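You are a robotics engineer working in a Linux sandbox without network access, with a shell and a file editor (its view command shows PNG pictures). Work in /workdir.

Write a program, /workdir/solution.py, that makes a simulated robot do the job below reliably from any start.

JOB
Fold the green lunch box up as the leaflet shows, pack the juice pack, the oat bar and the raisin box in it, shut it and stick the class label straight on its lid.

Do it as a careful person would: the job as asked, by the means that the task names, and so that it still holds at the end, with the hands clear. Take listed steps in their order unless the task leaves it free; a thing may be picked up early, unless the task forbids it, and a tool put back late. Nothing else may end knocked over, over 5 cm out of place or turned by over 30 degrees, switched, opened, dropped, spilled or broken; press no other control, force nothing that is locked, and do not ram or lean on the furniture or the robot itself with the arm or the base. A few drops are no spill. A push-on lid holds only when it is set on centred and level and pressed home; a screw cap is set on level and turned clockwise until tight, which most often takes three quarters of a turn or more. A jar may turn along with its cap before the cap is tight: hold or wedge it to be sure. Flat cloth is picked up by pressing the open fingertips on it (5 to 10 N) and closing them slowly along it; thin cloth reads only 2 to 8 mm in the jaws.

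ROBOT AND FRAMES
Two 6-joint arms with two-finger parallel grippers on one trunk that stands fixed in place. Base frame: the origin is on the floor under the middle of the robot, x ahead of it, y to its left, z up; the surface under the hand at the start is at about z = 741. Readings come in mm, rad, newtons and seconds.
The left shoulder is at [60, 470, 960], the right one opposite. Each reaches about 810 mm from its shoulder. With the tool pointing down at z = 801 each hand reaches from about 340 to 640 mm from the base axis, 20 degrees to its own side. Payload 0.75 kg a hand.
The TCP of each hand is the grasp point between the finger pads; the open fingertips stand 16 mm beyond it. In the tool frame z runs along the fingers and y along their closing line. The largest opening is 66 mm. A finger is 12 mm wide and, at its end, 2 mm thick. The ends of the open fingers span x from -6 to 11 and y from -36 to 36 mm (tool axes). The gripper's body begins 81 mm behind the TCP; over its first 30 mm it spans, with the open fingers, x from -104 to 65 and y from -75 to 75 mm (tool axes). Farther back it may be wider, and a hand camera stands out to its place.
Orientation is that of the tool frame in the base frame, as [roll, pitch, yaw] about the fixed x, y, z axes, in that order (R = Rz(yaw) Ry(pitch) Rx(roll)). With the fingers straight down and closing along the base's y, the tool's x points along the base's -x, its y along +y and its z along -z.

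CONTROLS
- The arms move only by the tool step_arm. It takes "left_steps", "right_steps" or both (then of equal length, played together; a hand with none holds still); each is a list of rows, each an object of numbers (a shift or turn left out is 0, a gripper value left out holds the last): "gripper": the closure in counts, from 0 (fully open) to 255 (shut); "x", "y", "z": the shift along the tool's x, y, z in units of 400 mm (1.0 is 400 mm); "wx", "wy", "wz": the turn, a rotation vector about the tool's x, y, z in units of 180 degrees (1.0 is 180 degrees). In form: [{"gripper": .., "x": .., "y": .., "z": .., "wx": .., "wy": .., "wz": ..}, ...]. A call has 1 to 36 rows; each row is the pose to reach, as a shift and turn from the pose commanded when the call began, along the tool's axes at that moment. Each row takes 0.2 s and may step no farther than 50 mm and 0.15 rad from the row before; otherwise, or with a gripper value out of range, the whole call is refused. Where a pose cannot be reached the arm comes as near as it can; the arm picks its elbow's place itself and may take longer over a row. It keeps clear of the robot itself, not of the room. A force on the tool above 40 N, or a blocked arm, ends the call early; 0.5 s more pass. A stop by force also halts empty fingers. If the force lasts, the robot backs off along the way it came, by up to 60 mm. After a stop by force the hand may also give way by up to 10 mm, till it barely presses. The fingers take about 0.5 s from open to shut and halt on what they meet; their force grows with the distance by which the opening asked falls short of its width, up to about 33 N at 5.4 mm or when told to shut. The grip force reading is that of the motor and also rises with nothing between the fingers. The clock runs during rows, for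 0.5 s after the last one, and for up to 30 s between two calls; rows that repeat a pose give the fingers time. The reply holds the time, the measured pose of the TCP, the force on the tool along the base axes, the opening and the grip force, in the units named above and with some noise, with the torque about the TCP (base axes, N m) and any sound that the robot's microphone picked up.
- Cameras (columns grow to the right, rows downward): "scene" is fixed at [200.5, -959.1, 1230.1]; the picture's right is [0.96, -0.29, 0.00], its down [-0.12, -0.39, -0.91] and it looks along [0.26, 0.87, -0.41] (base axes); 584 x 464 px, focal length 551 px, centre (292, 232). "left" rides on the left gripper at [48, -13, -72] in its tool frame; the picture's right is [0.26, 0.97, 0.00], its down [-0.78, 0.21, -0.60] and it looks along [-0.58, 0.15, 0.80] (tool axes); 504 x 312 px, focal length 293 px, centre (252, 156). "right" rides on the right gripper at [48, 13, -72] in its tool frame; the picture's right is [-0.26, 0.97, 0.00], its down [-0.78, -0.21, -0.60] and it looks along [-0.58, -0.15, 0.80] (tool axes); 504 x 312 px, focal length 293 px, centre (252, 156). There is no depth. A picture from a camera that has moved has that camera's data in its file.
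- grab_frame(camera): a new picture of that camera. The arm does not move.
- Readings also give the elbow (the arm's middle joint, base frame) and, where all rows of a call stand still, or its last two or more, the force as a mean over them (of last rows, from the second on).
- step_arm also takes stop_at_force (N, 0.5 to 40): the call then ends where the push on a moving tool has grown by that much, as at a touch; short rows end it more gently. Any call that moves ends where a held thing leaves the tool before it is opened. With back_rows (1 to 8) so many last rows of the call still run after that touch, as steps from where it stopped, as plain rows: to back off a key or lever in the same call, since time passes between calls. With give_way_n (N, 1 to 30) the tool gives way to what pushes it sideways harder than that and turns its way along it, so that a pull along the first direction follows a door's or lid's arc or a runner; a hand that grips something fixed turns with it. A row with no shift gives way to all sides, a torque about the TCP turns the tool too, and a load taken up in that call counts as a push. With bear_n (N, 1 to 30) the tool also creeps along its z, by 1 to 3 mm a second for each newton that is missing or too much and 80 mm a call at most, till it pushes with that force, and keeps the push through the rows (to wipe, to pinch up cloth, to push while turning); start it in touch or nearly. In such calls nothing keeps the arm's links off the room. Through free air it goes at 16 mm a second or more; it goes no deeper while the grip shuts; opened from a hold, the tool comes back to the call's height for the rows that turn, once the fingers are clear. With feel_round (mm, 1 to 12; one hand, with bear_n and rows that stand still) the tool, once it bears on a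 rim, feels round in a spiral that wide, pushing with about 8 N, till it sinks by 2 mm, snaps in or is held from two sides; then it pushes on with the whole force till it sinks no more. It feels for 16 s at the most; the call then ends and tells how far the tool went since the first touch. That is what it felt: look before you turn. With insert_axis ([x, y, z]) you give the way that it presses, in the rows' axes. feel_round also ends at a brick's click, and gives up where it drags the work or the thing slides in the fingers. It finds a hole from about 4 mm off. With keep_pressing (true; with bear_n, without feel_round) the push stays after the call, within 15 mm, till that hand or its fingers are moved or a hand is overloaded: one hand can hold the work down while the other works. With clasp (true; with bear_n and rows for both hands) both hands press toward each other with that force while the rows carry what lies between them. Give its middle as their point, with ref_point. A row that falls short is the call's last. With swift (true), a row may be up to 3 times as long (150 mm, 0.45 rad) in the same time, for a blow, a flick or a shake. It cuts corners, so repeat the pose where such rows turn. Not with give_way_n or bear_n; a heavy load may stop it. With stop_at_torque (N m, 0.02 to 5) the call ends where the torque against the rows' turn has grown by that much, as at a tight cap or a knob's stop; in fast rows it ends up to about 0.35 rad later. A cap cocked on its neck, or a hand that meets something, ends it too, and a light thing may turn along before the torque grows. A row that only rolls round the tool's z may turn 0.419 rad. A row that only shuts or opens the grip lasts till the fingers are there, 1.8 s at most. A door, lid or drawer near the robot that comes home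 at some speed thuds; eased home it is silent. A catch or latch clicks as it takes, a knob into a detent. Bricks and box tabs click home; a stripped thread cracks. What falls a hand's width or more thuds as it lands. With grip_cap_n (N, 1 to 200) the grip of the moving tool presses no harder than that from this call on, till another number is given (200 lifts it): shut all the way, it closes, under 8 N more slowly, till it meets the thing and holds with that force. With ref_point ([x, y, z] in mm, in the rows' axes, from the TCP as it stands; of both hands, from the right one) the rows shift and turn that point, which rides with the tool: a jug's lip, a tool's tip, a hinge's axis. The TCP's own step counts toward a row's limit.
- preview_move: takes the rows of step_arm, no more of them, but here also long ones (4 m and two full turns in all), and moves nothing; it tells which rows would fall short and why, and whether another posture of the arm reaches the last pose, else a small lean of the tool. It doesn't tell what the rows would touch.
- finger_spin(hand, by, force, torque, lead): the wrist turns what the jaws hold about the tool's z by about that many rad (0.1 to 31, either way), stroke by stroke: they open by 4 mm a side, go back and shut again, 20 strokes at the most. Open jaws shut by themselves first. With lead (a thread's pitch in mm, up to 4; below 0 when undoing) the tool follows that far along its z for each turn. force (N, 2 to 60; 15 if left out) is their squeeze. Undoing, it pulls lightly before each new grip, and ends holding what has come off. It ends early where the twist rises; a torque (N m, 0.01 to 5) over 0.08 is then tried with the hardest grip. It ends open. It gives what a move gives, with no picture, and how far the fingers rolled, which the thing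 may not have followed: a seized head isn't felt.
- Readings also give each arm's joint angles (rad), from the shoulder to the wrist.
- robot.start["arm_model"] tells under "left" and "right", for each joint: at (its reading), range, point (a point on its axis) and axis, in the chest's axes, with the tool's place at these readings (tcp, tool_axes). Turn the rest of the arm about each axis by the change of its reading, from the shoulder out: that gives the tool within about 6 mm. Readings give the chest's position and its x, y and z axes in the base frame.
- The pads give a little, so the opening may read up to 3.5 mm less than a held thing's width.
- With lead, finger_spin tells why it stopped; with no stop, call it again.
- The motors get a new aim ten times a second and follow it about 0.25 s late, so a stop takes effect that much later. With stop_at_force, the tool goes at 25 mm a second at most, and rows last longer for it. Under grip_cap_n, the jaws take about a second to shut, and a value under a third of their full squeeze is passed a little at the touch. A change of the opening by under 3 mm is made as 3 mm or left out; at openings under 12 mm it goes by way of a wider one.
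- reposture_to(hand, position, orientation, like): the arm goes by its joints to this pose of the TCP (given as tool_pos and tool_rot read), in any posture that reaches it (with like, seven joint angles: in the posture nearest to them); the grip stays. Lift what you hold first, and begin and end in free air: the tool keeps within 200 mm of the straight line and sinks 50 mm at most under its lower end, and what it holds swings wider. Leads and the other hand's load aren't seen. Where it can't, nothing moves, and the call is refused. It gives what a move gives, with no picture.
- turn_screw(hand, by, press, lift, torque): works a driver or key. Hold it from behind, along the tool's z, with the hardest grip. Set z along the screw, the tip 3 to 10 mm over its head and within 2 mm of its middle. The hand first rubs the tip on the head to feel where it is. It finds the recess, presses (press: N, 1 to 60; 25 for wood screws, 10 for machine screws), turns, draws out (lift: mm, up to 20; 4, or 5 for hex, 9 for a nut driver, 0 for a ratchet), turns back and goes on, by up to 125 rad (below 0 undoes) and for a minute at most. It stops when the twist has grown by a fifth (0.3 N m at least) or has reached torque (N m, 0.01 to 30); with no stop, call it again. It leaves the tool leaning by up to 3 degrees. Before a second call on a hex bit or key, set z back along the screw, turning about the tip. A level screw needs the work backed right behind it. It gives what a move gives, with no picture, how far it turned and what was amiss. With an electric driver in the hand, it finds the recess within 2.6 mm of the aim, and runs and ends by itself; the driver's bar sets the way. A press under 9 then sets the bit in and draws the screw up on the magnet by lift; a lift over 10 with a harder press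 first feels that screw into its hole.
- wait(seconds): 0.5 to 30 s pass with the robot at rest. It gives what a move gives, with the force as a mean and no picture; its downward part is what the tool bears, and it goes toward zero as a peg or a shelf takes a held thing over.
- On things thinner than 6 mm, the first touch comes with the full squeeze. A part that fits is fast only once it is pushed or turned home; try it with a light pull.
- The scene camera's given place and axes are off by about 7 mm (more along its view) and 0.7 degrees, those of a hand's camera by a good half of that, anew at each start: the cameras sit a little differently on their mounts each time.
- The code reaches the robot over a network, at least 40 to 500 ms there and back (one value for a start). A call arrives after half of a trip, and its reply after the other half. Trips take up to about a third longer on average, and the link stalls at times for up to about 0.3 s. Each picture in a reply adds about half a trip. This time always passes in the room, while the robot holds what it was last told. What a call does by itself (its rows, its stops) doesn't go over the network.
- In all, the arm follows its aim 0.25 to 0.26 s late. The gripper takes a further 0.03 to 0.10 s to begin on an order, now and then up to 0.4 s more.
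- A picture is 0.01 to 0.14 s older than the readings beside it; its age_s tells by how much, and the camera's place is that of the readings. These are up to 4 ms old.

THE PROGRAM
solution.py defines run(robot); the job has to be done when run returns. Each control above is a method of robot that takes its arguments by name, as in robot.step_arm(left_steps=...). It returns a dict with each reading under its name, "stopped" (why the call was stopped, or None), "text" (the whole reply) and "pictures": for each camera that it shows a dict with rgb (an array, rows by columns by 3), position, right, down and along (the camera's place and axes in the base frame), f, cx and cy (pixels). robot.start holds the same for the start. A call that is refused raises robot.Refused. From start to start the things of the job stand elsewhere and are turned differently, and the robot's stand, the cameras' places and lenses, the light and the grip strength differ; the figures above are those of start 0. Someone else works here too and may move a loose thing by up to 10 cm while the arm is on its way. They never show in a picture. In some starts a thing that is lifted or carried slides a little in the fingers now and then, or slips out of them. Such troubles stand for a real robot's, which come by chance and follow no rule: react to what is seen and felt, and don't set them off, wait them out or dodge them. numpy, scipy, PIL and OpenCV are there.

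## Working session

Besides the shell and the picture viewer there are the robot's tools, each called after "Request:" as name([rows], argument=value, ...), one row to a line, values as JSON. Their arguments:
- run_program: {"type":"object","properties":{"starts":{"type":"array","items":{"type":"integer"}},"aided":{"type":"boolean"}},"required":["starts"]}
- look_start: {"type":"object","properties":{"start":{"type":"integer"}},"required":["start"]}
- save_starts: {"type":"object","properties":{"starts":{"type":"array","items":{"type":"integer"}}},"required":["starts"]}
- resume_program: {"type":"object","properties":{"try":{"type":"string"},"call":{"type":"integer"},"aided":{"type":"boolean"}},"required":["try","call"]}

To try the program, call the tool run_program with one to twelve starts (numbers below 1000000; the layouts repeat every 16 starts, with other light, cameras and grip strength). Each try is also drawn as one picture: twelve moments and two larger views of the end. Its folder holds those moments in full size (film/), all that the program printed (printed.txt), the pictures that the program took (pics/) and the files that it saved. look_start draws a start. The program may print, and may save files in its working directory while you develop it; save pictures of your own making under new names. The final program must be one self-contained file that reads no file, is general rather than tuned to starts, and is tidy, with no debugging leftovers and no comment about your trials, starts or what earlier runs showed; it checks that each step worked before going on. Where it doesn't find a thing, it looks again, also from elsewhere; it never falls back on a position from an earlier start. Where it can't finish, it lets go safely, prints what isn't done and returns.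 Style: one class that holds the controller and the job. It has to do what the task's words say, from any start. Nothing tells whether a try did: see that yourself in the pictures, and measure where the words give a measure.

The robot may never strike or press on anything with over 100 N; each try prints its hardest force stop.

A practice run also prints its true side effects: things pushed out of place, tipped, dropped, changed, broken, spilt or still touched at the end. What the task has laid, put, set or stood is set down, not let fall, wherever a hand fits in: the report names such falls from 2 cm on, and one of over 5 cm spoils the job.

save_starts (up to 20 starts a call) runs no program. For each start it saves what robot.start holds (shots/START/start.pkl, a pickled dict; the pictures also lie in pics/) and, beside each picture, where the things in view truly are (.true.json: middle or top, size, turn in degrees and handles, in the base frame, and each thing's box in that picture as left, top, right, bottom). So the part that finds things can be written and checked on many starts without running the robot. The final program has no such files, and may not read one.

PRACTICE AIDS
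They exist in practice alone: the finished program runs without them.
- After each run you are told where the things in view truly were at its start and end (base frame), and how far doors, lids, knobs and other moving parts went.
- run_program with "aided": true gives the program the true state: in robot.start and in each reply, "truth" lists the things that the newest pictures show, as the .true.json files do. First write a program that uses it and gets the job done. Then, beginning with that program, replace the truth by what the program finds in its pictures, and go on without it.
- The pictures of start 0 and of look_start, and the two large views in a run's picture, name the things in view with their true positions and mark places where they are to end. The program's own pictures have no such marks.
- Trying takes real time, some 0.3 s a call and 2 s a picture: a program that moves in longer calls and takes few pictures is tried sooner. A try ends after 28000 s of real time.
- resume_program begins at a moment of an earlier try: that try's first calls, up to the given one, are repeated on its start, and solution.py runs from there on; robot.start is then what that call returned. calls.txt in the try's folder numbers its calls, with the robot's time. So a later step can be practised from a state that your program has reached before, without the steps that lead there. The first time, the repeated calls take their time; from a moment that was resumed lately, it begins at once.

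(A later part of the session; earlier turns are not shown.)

```bash
cd /workdir && cat dev/src/60_fold*
```

```text
    # ---- Folding ----

    def across(self, name, along=0.0, flip=1, pitch=0.0, base=None):
        """Gives a maker of waypoints in the plane across a crease.

        Its point is (outward, upward) from the crease, and its lean is the direction from the
        fingertips to the wrist, counted like the crease's angle. Pitch leans the hand along the crease.
        """
        panel = self.panels[name]
        base = self.panel_poses()[panel.parent] if base is None else base
        plane = np.array([panel.out, Z])

        def waypoint(point, lean, opening, finger=0):
            back = polar(1, lean) @ plane
            origin = panel.pivot + along * panel.axis + point @ plane + 4.9 * abs(sin(pitch)) * back
            pose = frame(origin, -back * cos(pitch) - panel.axis * sin(pitch), flip * polar(1, lean + 90) @ plane)
            return self.at_tip(base @ pose, opening, finger * flip)
        return waypoint

    def carried_by(self, name):
        return [key for key, panel in self.panels.items() if self.panels[name].index in panel.chain]

    def pose_of(self, name, angles):
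        return self.panel_poses(self.bent(angles))[name]

    @staticmethod
    def spring_back(peak):
        """The angle that a crease keeps of the largest that it was bent to."""
        return 0.64 * peak - 7

    @staticmethod
    def there_and_back(pose, there, back):
        """The poses on the way through some key rows of numbers, and those on the way on through some more."""
        return [pose(*row) for row in through(*there)], [pose(*row) for row in through(there[-1], *back)]

    def grip_legs(self, name, edge, heading, flip, poses, back=(), slacks=(), axis=None, depth=17.0, opening=30.0):
        """Takes a panel by its faces at a point of its edge, with the wrist toward heading, and leads it through poses.

        With slack, the hand stays behind the panel by that angle about the axis, and only the outer fingertip pushes it.
        """
        grip = frame(vec(*edge, CARD / 2), -vec(*polar(1, heading), 0), flip * Z)
        first = poses[0] @ grip
        first[:3, 3] = apply(self.panel_poses()[name], grip[:3, 3])
        aside = first @ shift(-flip * np.clip((first[2, 3] - self.state[TABLE] - 12) / 2, 5, opening / 2) * Y)
        reach = min(depth, (aside[2, 3] - self.state[TABLE] - 4) / max(-first[2, 2], 0.01))
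        grip = grip @ shift(depth * Z)
        axis = self.panels[name].axis if axis is None else axis
        behind = shift(-CARD / 2 * Z) @ grip
        lead = [self.at_tip(pose @ turn(axis, -slack, behind[:3, 3]) @ behind, 4 + depth * sin(min(slack, 90)) + slack / 15, OUTER * flip)
                if slack else self.at_tip(pose @ grip, 0) for pose, slack in itertools.zip_longest(poses, slacks)]
        return dict(enter=[self.at_tip(aside @ shift(ahead * Z), wide, OUTER * flip)
                           for ahead, wide in ((-50, opening + 20), (-12, opening), (reach, opening))],
                    grip=[self.at_tip(blend(first @ shift(reach * Z), poses[0] @ grip, 0.7), 9), lead[0]],
                    lead=lead[1:],
                    ease=[self.at_tip(pose @ grip, 0) for pose in back],
                    leave=[self.at_tip([*poses, *back][-1] @ grip @ shift(-out * Z), wide)
                           for out, wide in ((0, 12), (0, 24), (depth + 12, 24), (depth + 55, OPEN))])

    def lead(self, legs, push=0.0, early=False, dwell=SETTING_TIME):
        """Runs the legs of a grip on a panel's faces, with a push (N) where it turns back. False if it did not get that far."""
        try:
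            self.move(legs['enter'], stride=12)
            self.move(legs['grip'], stride=8, dwell=2)
            if not 1.0 < self.width() < 5.0:
                self.move(legs['enter'][::-1], stride=15)
                return False
            self.move(legs['lead'], push=push * early)
            self.move(legs['lead'][-1:] * 2, push=push)
            self.wait(dwell)
            self.move(legs['ease'] + legs['leave'])
            return True
        except Setback:
            self.let_go()
            return False

    def bending(self, name, plan, variants, moving=None, push=0.0, early=False, **more):
        """The stroke that takes a panel so far over that it springs back to where it is wanted."""
        def act(legs, peak, **_):
            self.expect({name: self.spring_back(peak) if self.lead(legs, push, early) else self.angle(name)})
        return Stroke(f'fold the {name}', plan, act, variants, moving or self.carried_by(name), **more)

    def sliding(self, places):
        """Slides the box along places by its front wall."""
        now = self.angle('front')

        def plan(angles, x, lean, flip):
            poses = [self.pose_of('front', {'front': a}) for a in spread(*angles, 6)]
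            poses += list(standing(places, self.state[TABLE]) @ inv(self.footing()) @ poses[-1])
            return self.grip_legs('front', (x, -112.7), lean - 90, flip, poses, depth=20 if self.packed else 24)

        def act(legs, **_):
            if self.lead(legs, dwell=0.5 if now > 80 else SETTING_TIME):
                self.state = self.placed(places[-1])
            self.expect({'front': max(now, 45)}, 25)

        angles = [(now, max(now, 87))] if now > 50 else [(max(now, 39), 90), (62, 90), (55, 60)] if now > 16 else ()
        variants = choices(angles=angles, x=(28, -28), lean=(0, 25, -25), flip=(1, -1))
        variants += [dict(variant, lean=variant['x']) for variant in choices(angles=angles, x=(45, -45), flip=(1, -1))]
        return self.moving_along(Stroke('slide the box', plan, act, variants if self.angle('lid') < 20 else []))

    def dragging(self, places):
        """Drags the box along places under the fingertips; it cannot be turned that way."""
        spot = vec(0, 0, LID_TOP) if 'lid' in self.done else vec(0, 30 * (self.angle('back') < 40), CARD)

        def plan(pitch, heading):
            poses = standing(places, self.state[TABLE]) @ shift(spot) @ turn(Z, heading) @ frame(-pitch * X, vec(sin(pitch), 0, -cos(pitch)), Y)
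            return dict(enter=[self.at_tip(shift(height * Z) @ poses[0], OPEN) for height in (80, 8, 1)],
                        lead=[self.at_tip(pose, OPEN) for pose in poses],
                        leave=[self.at_tip(shift(height * Z) @ poses[-1], OPEN) for height in (5, 90)])

        def act(legs, **_):
            self.move(legs['enter'], stride=15)
            self.move(legs['lead'][:1], push=10, dwell=1)
            self.move(legs['lead'], stride=15, push=10)
            self.move(legs['leave'])
            self.state = self.placed(places[-1])
            self.review(slide=20)

        variants = choices(pitch=(0,), heading=(90, -90)) + choices(pitch=(28,), heading=range(0, 360, 45))
        return self.moving_along(Stroke('drag the box', plan, act, variants if 'lid' in self.done or not self.packed else []))

    def pinching(self, name, alongs):
        """Bends a flat panel up: one finger pins the card behind the crease, the other lifts the edge."""
        dips = (2.4, 2.0, 2.8, 1.5, 2.4, 3.3, 1.0, 2.0)
        dip = dips[self.tries[f'lift the {name}'] % len(dips)]

        def plan(tilt, short=0.0, **place):
            at = self.across(name, base=self.footing(), **place)
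            length, angle = self.panels[name].length, max(self.angle(name), 0)
            slant = min(angle + dip, 16)
            lean = 90 + angle - slant
            heel = vec(-4.6, CARD / 2)
            span = length * (cos(slant) - 0.06 * sin(slant)) - heel[0]
            wide = min(span + 4, OPEN)
            return dict(enter=[at(heel + polar(height, lean), lean, wide, INNER) for height in (75, 6 + length * sin(slant))],
                        touch=[at(heel + polar(1, lean), lean, wide, INNER)],
                        press=[at(heel, lean, wide, INNER)],
                        lift=[at(heel, a, span - short - 5 - 3.3 * ((a - lean + 15) // 22), INNER)
                              for a in (lean, lean, *spread(lean, 90 + tilt, 7.6))],
                        leave=[at(heel + (0, 3), 85 + tilt, span - 4, INNER), at(heel + (0, 6), 110, wide, INNER),
                               at(heel + (15, 0) + polar(80, 110), 110, OPEN, INNER)])

        def act(legs, **variant):
            push = 22 if self.angle(name) < 5 else 16
            self.move(legs['enter'], stride=15)
            self.settle(legs['enter'][-1], 1.2)
            with contextlib.suppress(Setback):
                self.move(legs['touch'], stride=4)
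                self.move(legs['press'], dwell=2, push=push)
                miss = apply(self.tool(), TIP) - apply(legs['press'][0][0], TIP)
                legs = plan(short=miss @ self.footing()[:3, :3] @ self.panels[name].out, **variant)
                self.move(legs['lift'], swing=8, push=0.8 * push)
                self.wait(SETTING_TIME / 2)
            self.move(legs['leave'])
            self.expect({name: 28}, 25, slide=6)

        return Stroke(f'lift the {name}', plan, act, choices(tilt=(50, 40), along=alongs, pitch=(0, 12, -12), flip=(1, -1)), self.carried_by(name))

    def raising_front(self):
        def plan(peak, start, x, lean, flip):
            ways = self.there_and_back(lambda angle: self.pose_of('front', {'front': angle}),
                                       [[max(self.angle('front'), start)], [peak]], [[88]])
            return self.grip_legs('front', (x, -112.7), lean - 90, flip, *ways)

        if self.angle('front') < 19:
            return self.pinching('front', (40, -40))
        return self.bending('front', plan, choices(peak=(147, 140), start=(38, 62), x=(35, -35), lean=(0, 25, -25), flip=(1, -1)), push=20)

    def raising_back(self, side):
        """The back wall has no free edge, so it is led by an ear."""
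        x, ear = SIDES[side], f'{side} back ear'

        def plan(peak, lean, flip):
            start = max(self.angle('back') + 3, 18)
            ways = self.there_and_back(lambda wall, angle: self.pose_of(ear, {'back': wall, ear: angle}),
                                       [(start, max(self.angle(ear), 64 - 1.2 * start)), (90, 5), (peak, -12)], [(85, 5)])
            return self.grip_legs(ear, (133 * x, 102), 90 - x * lean, flip, *ways, depth=22)

        if self.angle(ear) + self.angle('back') < 27:
            return self.pinching(ear, (-78 * x,))
        return self.bending('back', plan, choices(peak=(145, 142), lean=(35, 42), flip=(1, -1)), push=18,
                            swept=self.sweep(self.carried_by('lid'), [{'back': angle} for angle in range(8, 140, 6)]))

    def turning_ear(self, name):
        """While the ear is turned, the far end of its wall is pressed on the table, so that the box does not turn along."""
        wall = self.panels[name].parent
        x, y = self.panels[name].out[0], self.panels[wall].out[1]

        def plan(peak, lean, flip):
            footing = self.footing()
            ways = self.there_and_back(
                lambda angle, upright, heel: footing @ turn(-x * Y, heel, 100 * x * X) @ inv(footing) @ self.pose_of(name, {name: angle, wall: upright}),
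                [(self.angle(name), self.angle(wall), 0), (90, 80, 3), (peak, 80, 6)], [(95, 87, 2), (self.spring_back(peak), 84, 0)])
            edge = np.interp(lean, (0, 40), (131, 145)) * x, np.interp(lean, (0, 40), (103.5, 95.5)) * y
            return self.grip_legs(name, edge, y * (90 - x * lean), flip, *ways, depth=20)

        peaks, leans = ((142,), (10, 25, -5)) if wall == 'front' else ((130, 120, 110), (45, 43, 50))
        return self.bending(name, plan, choices(peak=peaks, lean=leans, flip=(1, -1)))

    def heeling(self, side):
        """Heels the tray over on the crease of a side wall, by the front ear, so that the table bends the crease."""
        x, outer, ear = SIDES[side], self.panels[f'{side} outer'], f'{side} front ear'

        def plan(peak, lean, flip):
            footing, now = self.footing(), (self.angle('front'), self.angle(ear))
            ways = self.there_and_back(
                lambda wall, angle, heel: footing @ turn(-outer.axis, heel, outer.pivot) @ inv(footing) @ self.pose_of(ear, {'front': wall, ear: angle}),
                [(*now, 0), (90, 90, 0), (90, 90, peak)], [(90, 90, 0), (85, now[1], 0)])
            return self.grip_legs(ear, (125 * x, -107), -90 - x * lean, flip, *ways, depth=32)

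        return self.bending(f'{side} outer', plan, choices(peak=(53,), lean=(0, -10), flip=(1, -1)), self.panels, push=8,
                            support=170 * x * X[None], swept=self.sweep(self.carried_by('back'), [{}], [turn(-outer.axis, a, outer.pivot) for a in range(10, 60, 6)]))

    def creasing(self, side):
        """Takes a side wall so deep that the fingers span its two upper creases, and bends the lowest one alone."""
        name = f'{side} outer'

        def plan(peak, **place):
            at, angle, rest = self.across(name, **place), self.angle(name), self.spring_back(peak) + 2
            lean = max(angle + 3, 28)

            def under(depth, gap):
                return at(np.maximum(polar(123, angle) - polar(depth, lean) - polar(gap, lean + 90), 1), lean, OPEN, OUTER)

            def holding(angle, opening=0, radius=45):
                return at(polar(radius, angle), angle, opening)

            return dict(enter=[under(-45, 8), under(-8, 14), under(78, np.clip(angle - 15, 5, 14))],
                        grip=[holding(lean + 7, 6), holding(lean + 7)],
                        lead=[holding(a) for a in spread(lean + 7, peak, 6)],
                        ease=[holding(a) for a in spread(peak, rest, 6)],
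                        leave=[holding(rest, 14), holding(rest, 36), holding(rest, 36, 135), holding(rest, OPEN, 175)])

        x = SIDES[side]
        return self.bending(name, plan, choices(peak=(94,), along=(6 * x,), pitch=(0, 10 * x), flip=(1, -1)))

    def rolling(self, side):
        """Curls a side wall up by its edge, pushes it down inside with one fingertip, and squeezes and leans it into its slots.

        On the way the push passes from the outer fingertip to the inner one. Meanwhile the jaws move alone and drag the box inward,
        which keeps the wall up.
        """
        names = [f'{side} {part}' for part in ('outer', 'top', 'inner')]
        x, inner = SIDES[side], names[-1]

        def plan(pitch, flip):
            keys = np.vstack([through((66, 4, 4, 0), (88, 17, 15, 0), (85, 38, 17, 0)),
                              (86, 44, 19, 8.5), (86, 50, 21, 17), through((86, 56, 23, 25), (87, 54, 36, 100), spacing=25)])
            legs = self.grip_legs(inner, (221 * x, 0), 90 - x * (90 + pitch), flip,
                                  [self.pose_of(inner, dict(zip(names, key))) for key in keys], slacks=keys[:, 3], depth=27)
            del legs['leave']
            at = self.across(names[0], 0, flip, x * pitch, self.footing())
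            low = self.across(names[0], 6 * x, flip, x * (pitch + 4), self.footing())

            def pushing(slope, out):
                tip = vec(-4, 63.5) + polar(out, 180 + slope)
                return at(tip, 88, 4 - tip[0], INNER)

            return dict(legs, swap=[at(vec(-33, 64), 77, 7, OUTER), at(vec(-40, 63.5), 102, 7, INNER), at(vec(-40, 63), 102, 62, INNER),
                                    at(vec(-40, 59), 84, 62, INNER), at(vec(-40, 52), 86, 62, INNER)],
                        push=[pushing(22, 40), pushing(40, 44), pushing(55, 46)],
                        squeeze=[at(vec(-3.4, 18), 90, 0)],
                        regrip=[low(vec(-4, 16), 90, opening) for opening in (14, 0)],
                        lean=[(low(vec(-8, 16), 90 + lean, 8 + 40 * sin(lean), INNER)[0], 0) for lean in np.arange(4, 37, 3.5)],
                        leave=[low(vec(4, height), 90, OPEN, OUTER) for height in (22, 110)])

        def act(legs, **_):
            clicks = self.clicks
            self.move(legs['enter'], stride=12)
            self.move(legs['grip'], stride=8, dwell=2)
            held = sum(opening == 0 for _, opening in legs['lead'])
            self.move(legs['lead'][:held])
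            self.insist(legs['lead'][held - 1:held + 3], push=8, dwell=1)
            self.bear_down(legs['lead'][held + 3:] + legs['swap'] + legs['push'], 14, stride=3.5, swing=5, dwell=1)
            self.insist(legs['squeeze'], stride=8, dwell=3, push=10)
            for _ in range(16):
                if self.width() > 10:
                    self.wait(5)
            if 6 < self.width() < 10:
                self.insist(legs['regrip'], dwell=2)
                self.insist(legs['regrip'][-1:], dwell=3, push=20)
                for i, (pose, _) in enumerate(legs['lean']):
                    latched = self.clicks >= clicks + 2
                    self.insist([(pose, 0)], swing=0.1, push=21 + 1.2 * i)
                    if latched:
                        break
                self.insist([(pose, self.width() + 20)], dwell=3, push=self.push / 2)
            self.insist(legs['leave'])
            if self.clicks >= clicks + 2:
                self.done.add(side)
                self.state = self.bent({name: 89 for name in names + ['front', 'back', f'{side} front ear', f'{side} back ear']})
            self.review([(['front'], 60, 92), (['back'], 60, 92)], slide=15)

        return Stroke(f'lock the {side} wall', plan, act, choices(pitch=(22, 26), flip=(x, -x)), names + ['front'])

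    def tray_strokes(self):
        """The strokes that can come next in folding the tray."""
        if self.angle('front') < 50 and self.angle('back') < 40:
            return [self.raising_front()]
        if self.angle('back') < 40:
            return [self.raising_back(side) for side in SIDES if self.angle(f'{side} back ear') > max(self.angle(f'{s} back ear') for s in SIDES) - 10]
        strokes = []
        for side in SIDES:
            ears = [name for name in (f'{side} front ear', f'{side} back ear') if self.angle(name) < 52]
            if ears:
                strokes += map(self.turning_ear, ears)
            elif self.angle(f'{side} outer') < 33:
                strokes.append(self.heeling(side) if self.angle(f'{side} outer') < 15 else self.creasing(side))
        return strokes or [self.rolling(side) for side in SIDES if side not in self.done]

    def sweep(self, names, angles, poses=(np.eye(4),)):
        """Points (in the box frame) that these panels pass, with the creases at each of the angles and the box at each of the poses."""
        others = set(self.panels) - set(names)
        points = apply(inv(self.footing()), np.vstack([self.cloud(self.box_bodies(self.bent(some), others)) for some in angles]))
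        return thinned(np.vstack([apply(pose, points) for pose in poses]), 16)

    def find_box(self):
        view = self.snap('scene')
        for blob in self.blobs(view, view.vote > 0, self.state[TABLE])[:3]:
            before = self.state
            self.state = self.search([view], self.placed((*blob.place[:2], 0)), 200, np.arange(0, 360, 10))
            if self.observe([view]):
                return True
            self.state = before
        return False

    def recover(self):
        """Sets down what the hand holds, frees the fingers, and looks at the box anew."""
        if self.load and self.put_back:
            with contextlib.suppress(Setback):
                self.perform(self.put_back(), may_shift=False)
        self.let_go()
        self.review(slide=20)
```

```bash
cd /workdir && cat dev/src/70_pack* dev/src/80_shut* dev/src/90_label*
```

```text
    # ---- Packing ----

    @staticmethod
    def hold_on(name, pitch):
        """Where the fingertips hold a piece of food, in its own frame: they close across it, and the hand leans toward its -y end."""
        top = FOOD[name][0][2] / 2
        return frame(vec(0, 6 * sin(pitch), max(top - 17, 5.5 - top)), vec(0, sin(pitch), -cos(pitch)), X)

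    def holds(self, name):
        return np.abs(self.width() - FOOD[name][0][::2]).min() < 6

    def taking(self, name, hand, pitch, rolls=(0,)):
        """A piece of food that is taken askew lines up with the jaws."""
        width, hold, taken_from = FOOD[name][0][0], self.hold_on(name, pitch), self.things[name].pose[:3, 3]

        def plan(roll, skew, end):
            held = self.things[name].pose @ turn(Z, end + skew) @ shift(0.3 * width * abs(sin(roll)) * Z) @ turn(Y, roll) @ hold
            return dict(enter=[self.at_tip(shift(height * Z) @ held, min(width + 26 + abs(skew), OPEN)) for height in (90, 35, 0)],
                        grip=[self.at_tip(held, 0)], leave=[self.at_tip(shift(height * Z) @ held, 0) for height in (12, 45)])

        def act(legs, **_):
            self.move(legs['enter'], stride=15)
            self.move(legs['grip'], stride=OPEN, dwell=12, grip_cap_n=GENTLE_GRIP)
            self.move(legs['leave'], stride=12)
            if not self.holds(name):
                raise Setback(f'the fingers missed the {name}')
            self.load = [(self.things.pop(name).body, shift(TIP) @ inv(hold))]
            self.put_back = lambda: self.setting_aside(name, hand, pitch, taken_from)

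        skews = (0, 12, -12, 24, -24)[:2 + len(rolls)]
        return Stroke(f'take the {name}', plan, act, choices(roll=rolls, skew=skews, end=(0, 180)), touching=[name], hands=[hand], subject=name)

    def laying(self, name, hand, pitch):
        """The juice and the raisins go to the ends, with the hand tilted away from the wall, and the bar between them.

        Each is led up to the back wall, so that the flap finds room in front of it.
        """
        size = FOOD[name][0]

        def plan(x):
            tilt = 11 * np.sign(x) * (abs(x) > 30)
            place = vec(x, 48 - size[1] / 2, CARD + (size[2] + size[0] * abs(sin(tilt))) / 2)

            def at(way, opening):
                return self.at_tip(self.footing() @ shift(place + way) @ turn(-Y, tilt) @ self.hold_on(name, pitch), opening)

            down = [(-x / 4, -16, 85), (-x / 8, 2, 64), (-x / 10, 2, 45)]
            return dict(enter=[at(way, 0) for way in down + [(0, 9, 6), ORIGIN]],
                        leave=[at(way, size[0] + 8) for way in [ORIGIN] + down[::-1]])

        def act(legs, x):
            self.put_down(name, legs)
            self.packed[name] = x
            self.review()

        places = [x for x in (51, -51) if all(x * other < 0 for other in self.packed.values())]
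        return Stroke(f'pack the {name}', plan, act, choices(x=places or [-self.packed['juice pack'] / 20]), touching=[name], hands=[hand])

    def pack(self, name):
        self.seek(name)
        if not self.carry([(self.taking(name, *way), self.laying(name, *way)) for way in itertools.product(HANDS, (19, 15, 24))]):
            self.set_aside(name)

    def carry(self, pairs, may_shift=True):
        """Of pairs of strokes that take a thing and put it down, makes one. False if the thing is out of reach."""
        pairs = [(take, put._replace(after=take)) for take, put in pairs if self.choose(take._replace(moving=self.panels))]
        if pairs:
            put = self.get_ready([put for _, put in pairs], may_shift)[0]
            self.perform(put.after, may_shift=False)
            self.perform(put._replace(after=None), may_shift=False)
        return bool(pairs)

    def put_down(self, name, legs):
        if not self.holds(name):
            raise Slipped(f'the {name} has left the fingers')
        self.move(legs['enter'], stride=12, dwell=1)
        self.move(legs['leave'][:1], stride=OPEN, dwell=3, grip_cap_n=FULL_GRIP)
        self.load = []
        self.move(legs['leave'], stride=15)

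    def setting_aside(self, name, hand, pitch, origin):
        """Sets a piece of food down within easy reach, as far from the middle of the work as the table allows."""
        size = FOOD[name][0]
        body = solid(corners(*np.outer(size, (-0.5, 0.5))))
        places = np.array([(*(SHOULDER[hand][:2] + polar(r, a)), a + (-45 if pitch > 0 else 135)) for r in range(260, 590, 20) for a in range(-90, 91, 3)])
        merit = norm(places[:, :2] - self.middle[:2], axis=1) - 0.5 * norm(places[:, :2] - SHOULDER[self.nearest_hand(origin)][:2], axis=1)
        poses = standing(places[np.argsort(-merit)], self.state[TABLE] + size[2] / 2)
        others = self.cloud(self.room_bodies([name]) + self.box_bodies())
        free = (pose for pose in poses[self.overlap(poses, body.corners / 2) > 0] if self.gap([(body, pose)], others, 40) > 36)

        def plan(pose):
            held = pose @ self.hold_on(name, pitch)
            return dict(enter=[self.at_tip(shift(height * Z) @ held, 0) for height in (45, 0)],
                        leave=[self.at_tip(shift(height * Z) @ held, size[0] + 20) for height in (0, 80)])

        def act(legs, pose):
            self.put_down(name, legs)
            self.things[name] = SimpleNamespace(body=body, pose=pose)

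        return Stroke(f'set the {name} aside', plan, act, choices(pose=list(itertools.islice(free, 60))), touching=[name], hands=[hand], subject=None)

    def set_aside(self, name):
        self.seek(name)
        ways = itertools.product(HANDS, (-19, -5, 19, -32, -45))
        if not self.carry([(self.taking(name, *way, (0, 14, -14)), self.setting_aside(name, *way, self.things[name].pose[:3, 3])) for way in ways], may_shift=False):
            raise Setback(f'the {name} is out of reach')

    def feel_table(self, place):
        """Touches down at a place. If the table reaches that far, it is known from then on."""
        def plan(pitch, heading):
            pose = shift(place) @ turn(Z, heading) @ frame(ORIGIN, vec(sin(pitch), 0, -cos(pitch)), Y)
            return dict(enter=[self.at_tip(shift(height * Z) @ pose, 0) for height in (70, 6)], press=[self.at_tip(shift(-5 * Z) @ pose, 0)])

        def act(legs, **_):
            self.move(legs['enter'], stride=15)
            self.move(legs['press'], stride=3, dwell=1, push=12)
            held_up = (self.tool() - self.forward(self.hand, self.aim[self.hand] + self.offsets(self.hand)))[2, 3]
            self.move(legs['enter'][::-1])
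            if held_up > 5:
                self.widen_table([place + 25 * unit(self.middle - place)])
            return held_up > 5

        stroke = Stroke('feel the table', plan, act, choices(pitch=(0, 20), heading=range(0, 360, 60)), subject=None)
        return self.choose(stroke) and self.perform(stroke, may_shift=False)

    def widen_table(self, points):
        self.on_table += list(points)
        self.table = ConvexHull(np.array(self.on_table)[:, :2]).equations - (0, 0, 25)

    def make_room(self):
        """Feels how far the table goes on beyond the food, and sets the food down there."""
        self.done.add('room')
        ways = {name: self.things[name].pose[:3, 3] - self.middle for name in FOOD if name in self.things}
        if ways:
            for aside in (0, 14, -14, 28, -28):
                any(self.feel_table(self.middle + (*polar(reach, bearing(sum(ways.values())) + aside), 0)) for reach in (620, 540))
        for name in sorted(ways, key=lambda name: -norm(ways[name])):
            self.set_aside(name)

    def moving_along(self, stroke):
        """A stroke that takes the whole box along need keep clear of it only as the hand goes in."""
        panels = self.cloud(self.box_bodies())
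        variants = [variant for variant in stroke.variants
                    if all(self.gap(self.hand_bodies('left', pose), panels) > 1 for pose, _ in stroke.plan(**variant)['enter'])]
        return stroke._replace(variants=variants, moving=self.panels)

    # ---- Shutting ----

    def turning_wing(self, side, leans):
        """Like an ear, a wing is turned with the box pressed on the table. The more the hand leans, the later it meets the flap."""
        x, name = SIDES[side], f'{side} wing'

        def plan(peak, lean, flip):
            footing = self.footing()
            ways = self.there_and_back(
                lambda angle, lid, heel: footing @ turn(-x * Y, heel, vec(100 * x, 0, 130)) @ inv(footing) @ self.pose_of(name, {name: angle, 'lid': lid}),
                [(self.angle(name), self.angle('lid'), 0), (self.angle(name) + 15, 0, 3), (peak, 0, 4)], [(self.spring_back(peak), 0, 0)])
            return self.grip_legs(name, (np.interp(lean, (0, 35), (130, 137)) * x, np.interp(lean, (30, 90), (196, 182))), 90 - x * lean, flip, *ways, depth=20)

        variants = [dict(peak=np.interp(variant['lean'], (0, 30, 45, 60, 90), (105, 132, 141, 146, 150)), **variant)
                    for variant in choices(lean=leans, flip=(1, -1))]
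        return self.bending(name, plan, variants, [name, 'flap', 'lid'], push=12, early=True)

    def curling_flap(self):
        def plan(peak, lid, lean, flip):
            ways = self.there_and_back(lambda lid, angle: self.pose_of('flap', {'lid': lid, 'flap': angle}),
                                       [(self.angle('lid'), self.angle('flap')), (lid, peak)], [(0, self.spring_back(peak))])
            return self.grip_legs('flap', (0.7 * lean, 271.3), 90 - lean, flip, *ways, depth=24)

        return self.bending('flap', plan, choices(peak=(100,), lid=(-10,), lean=(0, 30, -30), flip=(1, -1)), push=6, early=True)

    def tucking(self):
        """One fingertip pushes the flap down; then the jaws straddle its crease and lead the lid down till the flap is inside.

        The flap is bent no more than it must be, as only its spring against the front wall keeps the lid shut.
        """
        def plan(**place):
            def at(lid, *waypoint):
                return self.across('flap', base=self.pose_of('lid', {'lid': lid}), **place)(*waypoint)

            def pushing(lid, angle, lean, opening):
                return at(lid, polar(34, angle) + polar(CARD / 2, angle - 90), lean, opening, INNER)

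            def leading(lid, lean, opening):
                return at(lid, vec(-32, -CARD / 2), lean, opening, OUTER)

            return dict(enter=[at(10, vec(height, 10), -20, 56, INNER) for height in (80, 35)],
                        push=[pushing(*key) for key in ((10, 60, -20, 56), (12, 88, -25, 56), (15, 108, -34, 50))],
                        lead=[leading(*key) for key in ((18, -36, 41), (26, -36, 41), (34, -36, 41), (44, -36, 41), (54, -36, 37), (61, -36, 37),
                                                        (68, -36, 37), (73, -55, 41), (77, -85, 41), (83, -95, 41), (90, -102, 41))],
                        leave=[at(90, vec(-32, -70), -90, 41, OUTER)])

        def act(legs, **_):
            self.move(legs['enter'], stride=15)
            self.insist(legs['push'], stride=5, dwell=1)
            self.bear_down(legs['lead'], 10, stride=5, dwell=1)
            self.insist(legs['lead'][-1:], push=14)
            self.wait(SETTING_TIME)
            self.insist(legs['leave'], stride=10)
            self.state = self.bent({'flap': 90})
            self.expect({'lid': 90}, 2)
            if self.angle('lid') > 83:
                self.done.add('lid')

        return Stroke('shut the lid', plan, act, choices(along=(0,), pitch=(0, 20, -20), flip=(1, -1)), self.carried_by('lid'))

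    def lid_strokes(self):
        """The strokes that can come next in shutting the box."""
        wings = [self.turning_wing(side, leans) for leans, enough in (((60, 48), 76), ((15, 30, 0), 40))
                 for side in SIDES if self.angle(f'{side} wing') < enough]
        return wings or [self.curling_flap() if self.angle('flap') < 38 else self.tucking()]

    # ---- Labelling ----

    @staticmethod
    def hold_on_label(skew, flip, bend=0.0):
        """Where the fingertips hold the label, in its own frame: by the end that overhangs the feeder, which they bend up."""
        return shift(vec(-15 * sin(skew), -28, 0)) @ turn(-X, bend) @ frame(ORIGIN, vec(sin(skew), cos(skew), 0), flip * Z)

    def peeling(self, hand, skew, flip):
        def plan(bend):
            def at(back, up, opening):
                way = vec(-back * sin(skew), -back * cos(skew), up)
                return self.at_tip(self.things['feeder'].pose @ shift(way) @ self.hold_on_label(skew, flip, bend), opening, -flip)

            under = 9 + 10 * sin(bend)
            wide = (under + 13) / cos(bend)
            return dict(enter=[at(30, 15, wide), at(26, -under, wide)], under=[at(0, -under, wide)], grip=[at(0, 0, 0)],
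                        leave=[at(0, 8, 0), at(4, 30, 0), at(4, 30 + 70 * sin(bend), 0)])

        def act(legs, **_):
            self.move(legs['enter'], stride=12)
            self.settle(legs['enter'][-1], 2)
            self.move(legs['under'] + legs['grip'], stride=6, dwell=3)
            self.load = [(solid(np.vstack([LABEL - 4 * Z, LABEL + 4 * Z])), shift(TIP) @ inv(self.hold_on_label(skew, flip)))]
            self.put_back = None
            self.insist(legs['leave'], stride=6)

        return Stroke('take the label', plan, act, choices(bend=(18, 28, 38, 50)), touching=['feeder'], hands=[hand], subject='feeder')

    def label_place(self, end):
        """Where the label goes, clear of the print on the lid."""
        return self.footing() @ shift(vec(13, 0, LID_TOP)) @ turn(Z, end)

    def sticking(self, hand, skew, flip):
        """The label's free end meets the lid first. Then the upper finger pins it while the lower one draws away from its glue."""
        def plan(end, bend):
            def at(back, up, opening, bend):
                pose, _ = self.at_tip(shift(vec(0, -back, up)) @ self.hold_on_label(skew, flip, bend), opening, -flip)
                lowest = self.cloud(self.finger_bodies(pose, opening))[:, 2].min()
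                return self.label_place(end) @ shift(-min(lowest, 0) * Z) @ pose, opening

            drop = 68 * sin(bend)
            return dict(enter=[at(-10, drop + height, 0, bend) for height in (50, 15)],
                        lay=[at(-10, drop, 0, bend), at(-7, 16, 0, 42), at(-6, 9, 0, 60), at(-7, 9, 0, 75)],
                        rise=[at(-7, 8, 12, 82), at(-5, 2, 24, 90)],
                        peel=[at(back, 0, 27 + back, 92) for back in (-3, 18)],
                        leave=[at(18, height, 45, 92) for height in (15, 70)])

        def act(legs, **_):
            self.move(legs['enter'], stride=12)
            self.insist(legs['lay'] + legs['rise'], stride=5, dwell=1)
            self.load = []
            self.done.add('label')
            self.insist(legs['peel'], stride=4, dwell=2, push=8)
            self.insist(legs['leave'], stride=10)

        return Stroke('stick the label on', plan, act, choices(bend=(28, 38), end=(0, 180)), hands=[hand])

    def smoothing(self):
        """Dabs the label down all over with both fingertips."""
        def plan(end, pitch):
            def at(y, height, opening):
                return self.at_tip(self.label_place(end) @ frame(vec(0, y, height), vec(0, sin(pitch), -cos(pitch)), X), opening)

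            return dict(enter=[at(0, 70, 20)], dab=[at(y, height, opening) for y, opening in ((0, 20), (28, 40), (0, 40), (-28, 40)) for height in (20, 0, 20)],
                        leave=[at(0, 70, 40)])

        def act(legs, **_):
            self.move(legs['enter'])
            for above, on in zip(legs['dab'][::3], legs['dab'][1::3]):
                self.move([above, on], stride=12)
                self.move([on], push=10, dwell=4)
                self.move([above], stride=12)
            self.move(legs['leave'])
            self.done.add('pressing')

        return Stroke('press the label down', plan, act, choices(pitch=(0, 25, 45), end=(0, 180)))

    def label(self):
        self.seek('feeder')
        ways = itertools.product(HANDS, (0, 25, -25, 45, -45, 60, -60), (1, -1))
        if not self.carry([(self.peeling(*way), self.sticking(*way)) for way in ways]):
            raise Setback('the label is out of reach')
```

```bash
cd /workdir && ls runs | tail -12; cat dev/o.sh; cat dev/last_test.py; cat dev/build.py; cat dev/ed.py; for s in 1 5; do echo "--- $s"; cat runs/095_start$s/out.txt | cut -c1-220; done
```

```text
091_start0
092_start0
093_start0
094_start0
095_start1
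095_start11
095_start13
095_start15
095_start2
095_start4
095_start5
095_start7
#!/bin/bash
# o.sh [pattern-to-drop] : out.txt of the latest run(s)
n=$(ls /workdir/runs | sort | tail -1 | cut -d_ -f1)
for d in /workdir/runs/${n}_*; do echo "# $(basename $d)"; grep -Ev "${1:-^obs.* ok }" $d/out.txt | cut -c1-${W:-200} | head -${N:-70}; done
def test(j):
    j.cheat=True; j.watch=('lock','shut'); j.run()
# usage: build.py [try mark] < test.py
import sys,glob,pickle,base64,zlib
src=''.join(open(f).read() for f in sorted(glob.glob('/workdir/dev/src/*.py')))
ck=''
if len(sys.argv)>2:
    d=glob.glob(f'/workdir/runs/{sys.argv[1]}*')[0]; b=pickle.load(open(d+'/log.pkl','rb'))['ck'][sys.argv[2]]
    ck=base64.b85encode(zlib.compress(b)).decode(); print('resume',d.split('/')[-1],pickle.loads(b)['n'])
t=sys.stdin.read(); open('/workdir/dev/last_test.py','w').write(t)
s=src+'\nCKPT=%r\n'%ck+open('/workdir/dev/harness.py').read()+t
compile(s,'s','exec'); open('/workdir/solution.py','w').write(s)
import re,glob
def F(n): return glob.glob(f'/workdir/dev/src/{n}*.py')[0]
def sub(n,a,b):
    s=open(F(n)).read(); assert s.count(a)==1,(s.count(a),a); open(F(n),'w').write(s.replace(a,b))
def put(n,text):
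    "replace (or append) whole methods"
    for m in re.split(r'(?m)(?<!@staticmethod\n)^(?=    (?:@staticmethod|def ))',text.strip('\n')+'\n'):
        if not m.strip(): continue
        name=re.search(r'def (\w+)',m).group(1); m=m.rstrip('\n')+'\n\n'
        for f in sorted(glob.glob('/workdir/dev/src/*.py')):
            s=open(f).read(); k=find(name,s)
            if k: open(f,'w').write(s[:k.start()]+m+s[k.end():]); break
        else: open(F(n),'a').write(m)
def find(name,s): return re.search(r'(?ms)^(    @staticmethod\n)?    def %s\(.*?(?=^    (?:@|def |# ----)|^\S|\Z)'%name,s)
def drop(*names):
    for name in names:
        for f in glob.glob('/workdir/dev/src/*.py'):
            s=open(f).read(); k=find(name,s)
            if k: open(f,'w').write(s[:k.start()]+s[k.end():])
if __name__=='__main__':
    import sys
    for name in sys.argv[1:]:
        for f in glob.glob('/workdir/dev/src/*.py'):
            k=find(name,open(f).read())
            if k: print(k.group(0),end='')
def rep(a,b):
    "replace unique text anywhere"
    hits=[f for f in glob.glob('/workdir/dev/src/*.py') if a in open(f).read()]
    assert len(hits)==1 and open(hits[0]).read().count(a)==1,(hits,a)
    s=open(hits[0]).read(); open(hits[0],'w').write(s.replace(a,b))
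--- 1
obs0 3 s ok 105/107 mv 9 -1  | d[-3.6  1.4  8.9] 0.7 t0 
obs1 7 s ok 95/106 mv 0 0  | d[-6.5 -1.3 10.1] 1.8 t0 
find1 11 feeder 250 [ 15.3  16.2 -10.6] 1
obs2 14 l ok 116/122 mv 2 0  | d[-7.  -3.5  9.7] 1.7 t0 
obs3 16 l ok 73/88 mv 8 0  | d[ 0.4 -6.6  8.9] 1.4 t0 
obs4 18 l ok 33/36 mv 4 0  | d[-2.5 -8.8 10.8] 1.3 t0 
obs5 20 l ok 41/43 mv 2 0  | d[-0.5 -9.3  8.7] 1.2 t0 
obs6 22 l ok 51/53 mv 2 -0  | d[-0.  -7.8  6.1] 1.3 t0 
obs7 24 l ok 94/110 mv 0 -0  | d[ 0.4 -7.6  5.8] 1.3 t0 
obs8 26 l ok 48/49 mv 1 0  | d[ 1.1 -8.4  6.1] 1.3 t0 
obs9 28 l ok 54/56 mv 0 0  | d[ 0.9 -8.7  6.1] 1.3 t0 
obs10 31 r ok 102/110 mv 2 0  | d[-0.3 -7.   6.2] 1.0 t0 
obs11 33 r ok 57/73 mv 3 0  | d[-1.9 -4.7  6.1] 0.7 t0 
obs12 35 r ok 51/52 mv 4 0  | d[-4.4 -1.   6.6] 0.2 t0 
obs13 37 r ok 58/59 mv 1 0  | d[-4.5 -0.1  6.8] 0.1 t0 
obs14 40 r ok 27/36 mv 0 0  | d[-4.5  0.1  6.4] 0.1 t0 
obs15 42 r ok 41/46 mv 0 0  | d[-4.4  0.2  5.9] 0.0 t0 
obs16 44 r ok 76/88 mv 0 -0  | d[-4.2  0.   5.6] 0.1 t0 
find3 48 juice pack 250 [-223.1  -79.4   -6.1] 50
find5 51 raisin box 250 [-7.6 -5.1 -6.1] 0
find7 54 oat bar 250 [-7.9  2.6 -5.6] 1
find9 58 feeder 250 [-5.   0.1 -6.1] 0
obs17 61 sl ok 171/176 mv 0 0  | d[-4.   0.1  5.8] -0.0 t0 
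DO 58 t106 lift front l 50 -40 0 -1 @405 118 100 r493/146
obs18 69 sl ok 161/165 mv 7 1 fr:-0 | d[-3.1  0.5  5.8] 0.0 t0 
  = 70 t120 w65.7 p0 box -3 1 0 0
obs19 73 sl ok 170/174 mv 0 -0  | d[-3.3  0.6  5.8] 0.1 t0 
DO 70 t123 lift front l 50 -40 0 -1 @399 117 101 r489/147
obs20 81 sl ok 163/166 mv 5 1 fr:-0 | d[-2.9  0.6  5.7] -0.8 t0 
  = 82 t137 w66.0 p0 box -3 1 -1 0
obs21 85 sl ok 170/174 mv 1 0  | d[-3.6  0.1  5.7] -0.8 t0 
DO 82 t140 lift front l 50 -40 0 -1 @393 117 102 r486/148
obs22 94 sl ok 161/164 mv 5 1 fr:0 | d[-3.2  0.8  5.7] -0.3 t0 
  = 95 t154 w66.0 p0 box -3 1 0 0
obs23 98 sl ok 168/170 mv 0 0  | d[-3.2  0.8  5.7] -0.4 t0 
DO 95 t157 lift front l 50 -40 0 -1 @388 116 102 r482/150
obs24 107 sl ok 157/160 mv 5 1 fr:-0 | d[-3.2  0.5  5.6] 0.1 t0 
  = 108 t172 w65.7 p0 box -3 1 0 0
obs25 111 sl ok 165/168 mv 0 0  | d[-3.3  0.6  5.7] 0.0 t0 
DO 108 t174 lift front l 50 -40 0 -1 @383 116 103 r479/151
obs26 119 sl ok 157/160 mv 6 1 fr:1 | d[-3.   1.1  5.6] -0.0 t0 
  = 120 t188 w66.0 p0 box -3 1 0 0
test:2030 run:1889 Setback('folding the box lift the front')
== MARK end 120 t 188.3 cpu 12
--- 5
obs0 3 s ok 137/148 mv 18 0  | d[-3.1 -6.9  1.3] 0.8 t0 
obs1 7 s ok 136/147 mv 2 0  | d[-0.3 -7.6  1.3] 0.9 t0 
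find1 11 feeder 250 [162.2 -39.9  -1.8] -86
obs2 14 l ok 78/83 mv 5 0  | d[-1.6 -2.9  1.6] 0.7 t0 
obs3 16 l ok 44/60 mv 3 -0  | d[-4.8 -3.8  3.6] 0.8 t0 
obs4 18 l ok 32/34 mv 2 0  | d[-4.2 -1.7  3.3] 0.7 t0 
obs5 20 l ok 41/43 mv 3 0  | d[-2.2  0.   1.5] 0.6 t0 
obs6 22 l ok 66/71 mv 1 -0  | d[-2.6 -0.8  1.9] 0.7 t0 
obs7 24 l ok 28/36 mv 2 0  | d[-2.5  0.7  0.8] 0.6 t0 
obs8 26 l ok 40/44 mv 0 0  | d[-2.4  0.9  0.9] 0.6 t0 
obs9 28 l ok 23/25 mv 0 0  | d[-2.   0.8  0.8] 0.6 t0 
find3 32 juice pack 250 [-254.6  320.7   -1.3] -74
find7 38 oat bar 250 [ 3.3 -8.4 -0.8] 0
obs10 44 sl ok 184/194 mv 0 0  | d[-2.3  0.8  0.9] 0.5 t0 
DO 41 t84 lift front l 50 -40 0 1 @325 428 -39 r268/-30
obs11 52 sl ok 187/193 mv 6 -0 fr:-0 | d[-3.1  0.1  0.9] 0.6 t0 
  = 53 t99 w66.0 p0 box -3 0 1 0
obs12 56 sl ok 186/194 mv 0 0  | d[-3.1  0.5  1. ] 0.5 t0 
DO 53 t102 lift front l 50 -40 0 1 @329 432 -39 r272/-31
obs13 65 sl ok 185/191 mv 6 0 fr:0 | d[-3.3  0.3  1. ] 0.1 t0 
  = 66 t119 w66.0 p0 box -3 0 0 0
obs14 69 sl ok 187/195 mv 0 0  | d[-3.2  0.6  1.1] -0.0 t0 
DO 66 t122 lift front l 50 -40 0 1 @331 438 -39 r273/-32
obs15 77 sl ok 184/192 mv 6 -0 fr:1 | d[-2.7  0.6  1.1] 0.3 t0 
  = 78 t137 w66.0 p0 box -3 1 0 0
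obs16 81 sl ok 186/195 mv 0 0  | d[-2.5  0.8  1.2] 0.2 t0 
DO 78 t140 lift front l 50 -40 0 1 @334 443 -39 r276/-34
  ! 85 stopped in row 4 (left hand): the force on the tool passed its limit at 41 N (the readings are from after the 
obs17 88 sl ok 182/190 mv 6 -0 fr:0 | d[-2.6  0.4  1.2] 0.5 t0 
  = 89 t151 w65.5 p0 box -3 0 1 0
obs18 93 sl ok 186/195 mv 0 0  | d[-2.7  0.7  1.2] 0.4 t0 
DO 89 t155 lift front l 50 -40 0 1 @339 447 -39 r279/-35
obs19 101 sl ok 179/186 mv 12 0 fr:-0 | d[-3.6  0.6  1.2] 0.3 t0 
  = 102 t170 w66.0 p0 box -4 1 0 0
test:2030 run:1889 Setback('folding the box lift the front')
== MARK end 102 t 170.1 cpu 11
```

```bash
cd /workdir && python3 - <<'E'
s=open('dev/build.py').read()
s=s.replace("d=glob.glob(f'/workdir/runs/{sys.argv[1]}*')[0]","d=min(glob.glob(f'/workdir/runs/{sys.argv[1]}*'),key=len)")
open('dev/build.py','w').write(s)
E
cat /tmp/p.py; grep -h "lift front\|^  = " runs/*/out.txt | grep -A1 "lift front" | grep -v "^--" | paste - - | cut -c1-170 | sort -u | head -40; sed -n 58,72p runs/095_start1/calls.txt | cut -c1-200
```

```text
def items(j):
    T=j.robot.truth; b=T['green lunch box']; B=shift(vec(*b['centre'])-1.5*Z)@turn(Z,b['yaw'])
    print('items',*['%s %s %.0f t%s;'%(n[:3],apply(inv(B),vec(*T[n]['centre'])).round(),wrap(T[n]['yaw']-b['yaw'],180),T[n]['tilt']) for n in list(FOOD)+['class label'] if n in T and norm(vec(*T[n]['centre'])-b['centre'])<150])
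def traced(j,r,chunk=0):
    def act(legs,**v):
        j.variant=v; j.trace=True; j.chunk=chunk
        try: r.act(legs,**v)
        finally: j.trace=False; j.chunk=0
    return r._replace(act=act)
DO 101 t185 lift front r 50 -40 0 -1 @376 -103 -100 r484/-150	  = 113 t201 w65.8 p0 box -3 0 0 0 fr=29
DO 108 t174 lift front l 50 -40 0 -1 @383 116 103 r479/151	  = 120 t188 w66.0 p0 box -3 1 0 0
DO 41 t84 lift front l 50 -40 0 1 @325 428 -39 r268/-30	  = 53 t99 w66.0 p0 box -3 0 1 0
DO 42 t82 lift front l 50 -40 0 1 @323 354 -15 r287/8	  = 55 t98 w66.0 p0 box -6 4 1 0
DO 53 t102 lift front l 50 -40 0 1 @329 432 -39 r272/-31	  = 66 t119 w66.0 p0 box -3 0 0 0
DO 55 t102 lift front l 50 -40 0 1 @324 359 -15 r287/8	  = 65 t116 w52.4 p0 box -7 9 0 0 fr=9
DO 58 t106 lift front l 50 -40 0 -1 @405 118 100 r493/146	  = 70 t120 w65.7 p0 box -3 1 0 0
DO 58 t125 lift front r 50 -40 0 -1 @355 -101 -100 r473/-152	  = 73 t142 w66.0 p0 box -4 -0 0 0
DO 66 t122 lift front l 50 -40 0 1 @331 438 -39 r273/-32	  = 78 t137 w66.0 p0 box -3 1 0 0
DO 70 t123 lift front l 50 -40 0 -1 @399 117 101 r489/147	  = 82 t137 w66.0 p0 box -3 1 -1 0
DO 70 t126 lift front l 50 -40 0 1 @327 364 -15 r287/7	  = 83 t138 w65.6 p0 box -7 3 0 0 fr=13
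DO 73 t145 lift front r 50 -40 0 -1 @365 -103 -100 r477/-151	  = 89 t164 w66.0 p0 box -3 -1 1 0
DO 78 t140 lift front l 50 -40 0 1 @334 443 -39 r276/-34	  = 89 t151 w65.5 p0 box -3 0 1 0
DO 82 t140 lift front l 50 -40 0 -1 @393 117 102 r486/148	  = 95 t154 w66.0 p0 box -3 1 0 0
DO 83 t142 lift front l 50 -40 0 1 @332 367 -15 r291/6	  = 95 t153 w66.0 p0 box -7 3 1 0 fr=33
DO 89 t155 lift front l 50 -40 0 1 @339 447 -39 r279/-35	  = 102 t170 w66.0 p0 box -4 1 0 0
DO 89 t167 lift front r 50 -40 0 -1 @371 -104 -101 r481/-150	  = 101 t182 w66.0 p0 box -4 -0 0 0 fr=5
DO 95 t157 lift front l 50 -40 0 -1 @388 116 102 r482/150	  = 108 t172 w65.7 p0 box -3 1 0 0
58 100.0 s grab_frame
59 106.5 s step_arm
60 106.6 s grab_frame
61 106.8 s grab_frame
62 108.7 s step_arm
63 109.7 s step_arm
64 110.8 s step_arm
65 113.4 s step_arm
66 118.0 s wait
67 120.4 s step_arm
68 120.5 s grab_frame
69 120.7 s grab_frame
70 121.2 s grab_frame
71 122.7 s step_arm
72 122.8 s grab_frame
```

```bash
cd /workdir && python3 dev/build.py 095_start1 s58 <<'E'
def test(j):
    j.cheat=True; j.verbose=1
    def traced(r,chunk=0):
        def act(legs,**v):
            j.trace=True; j.chunk=chunk
            try: r.act(legs,**v)
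            finally: j.trace=False; j.chunk=0
        return r._replace(act=act)
    S=j.S
    def S2(tag,all=False):
        S(tag); j.robot.grab_frame(camera=j.hand)
    j.S=S2
    j.perform(traced(j.raising_front(),1))
E
diff <(python3 dev/ed.py pinching) <(sed -n '/def pinch/,/^    def [a-z]*(/p' dev/src_v1/6*) | head -120
```

```text
resume 095_start1 58
1,36c1,15
<     def pinching(self, name, alongs):
<         """Bends a flat panel up: one finger pins the card behind the crease, the other lifts the edge."""
<         dips = (2.4, 2.0, 2.8, 1.5, 2.4, 3.3, 1.0, 2.0)
<         dip = dips[self.tries[f'lift the {name}'] % len(dips)]
< 
<         def plan(tilt, short=0.0, **place):
<             at = self.across(name, base=self.footing(), **place)
<             length, angle = self.panels[name].length, max(self.angle(name), 0)
<             slant = min(angle + dip, 16)
<             lean = 90 + angle - slant
<             heel = vec(-4.6, CARD / 2)
<             span = length * (cos(slant) - 0.06 * sin(slant)) - heel[0]
<             wide = min(span + 4, OPEN)
<             return dict(enter=[at(heel + polar(height, lean), lean, wide, INNER) for height in (75, 6 + length * sin(slant))],
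<                         touch=[at(heel + polar(1, lean), lean, wide, INNER)],
<                         press=[at(heel, lean, wide, INNER)],
<                         lift=[at(heel, a, span - short - 5 - 3.3 * ((a - lean + 15) // 22), INNER)
<                               for a in (lean, lean, *spread(lean, 90 + tilt, 7.6))],
<                         leave=[at(heel + (0, 3), 85 + tilt, span - 4, INNER), at(heel + (0, 6), 110, wide, INNER),
<                                at(heel + (15, 0) + polar(80, 110), 110, OPEN, INNER)])
< 
<         def act(legs, **variant):
<             push = 22 if self.angle(name) < 5 else 16
<             self.move(legs['enter'], stride=15)
<             self.settle(legs['enter'][-1], 1.2)
<             with contextlib.suppress(Setback):
<                 self.move(legs['touch'], stride=4)
<                 self.move(legs['press'], dwell=2, push=push)
<                 miss = apply(self.tool(), TIP) - apply(legs['press'][0][0], TIP)
<                 legs = plan(short=miss @ self.footing()[:3, :3] @ self.panels[name].out, **variant)
<                 self.move(legs['lift'], swing=8, push=0.8 * push)
<                 self.wait(SETTING_TIME / 2)
<             self.move(legs['leave'])
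<             self.expect({name: 28}, 25, slide=6)
< 
<         return Stroke(f'lift the {name}', plan, act, choices(tilt=(50, 40), along=alongs, pitch=(0, 12, -12), flip=(1, -1)), self.carried_by(name))
---
>     def pinch_legs(self, name, tilt, dip, squeeze=4.2, **place):
>         at = self.across(name, base=self.footing(), **place)
>         length, angle = self.panels[name].length, max(self.angle(name), 0)
>         slant = min(angle + dip, 16)
>         lean = 90 + angle - slant
>         heel = vec(-4.6, CARD / 2)
>         span = length * (cos(slant) - 0.06 * sin(slant)) - heel[0]
>         wide = min(span + 4, OPEN)
>         return dict(enter=[at(heel + polar(height, lean), lean, wide, INNER) for height in (75, 6 + length * sin(slant))],
>                     touch=[at(heel + polar(1, lean), lean, wide, INNER)],
>                     press=[at(heel, lean, wide, INNER)],
>                     lift=[at(heel, a, span - squeeze - 3.3 * ((a - lean + 15) // 22), INNER)
>                           for a in (lean, lean, *spread(lean, 90 + tilt, 7.6))],
>                     leave=[at(heel + (0, 3), 85 + tilt, span - 4, INNER), at(heel + (0, 6), 110, wide, INNER),
>                            at(heel + (15, 0) + polar(80, 110), 110, OPEN, INNER)])
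37a17
>     def pinch(self, name, alongs, enough=19):
```

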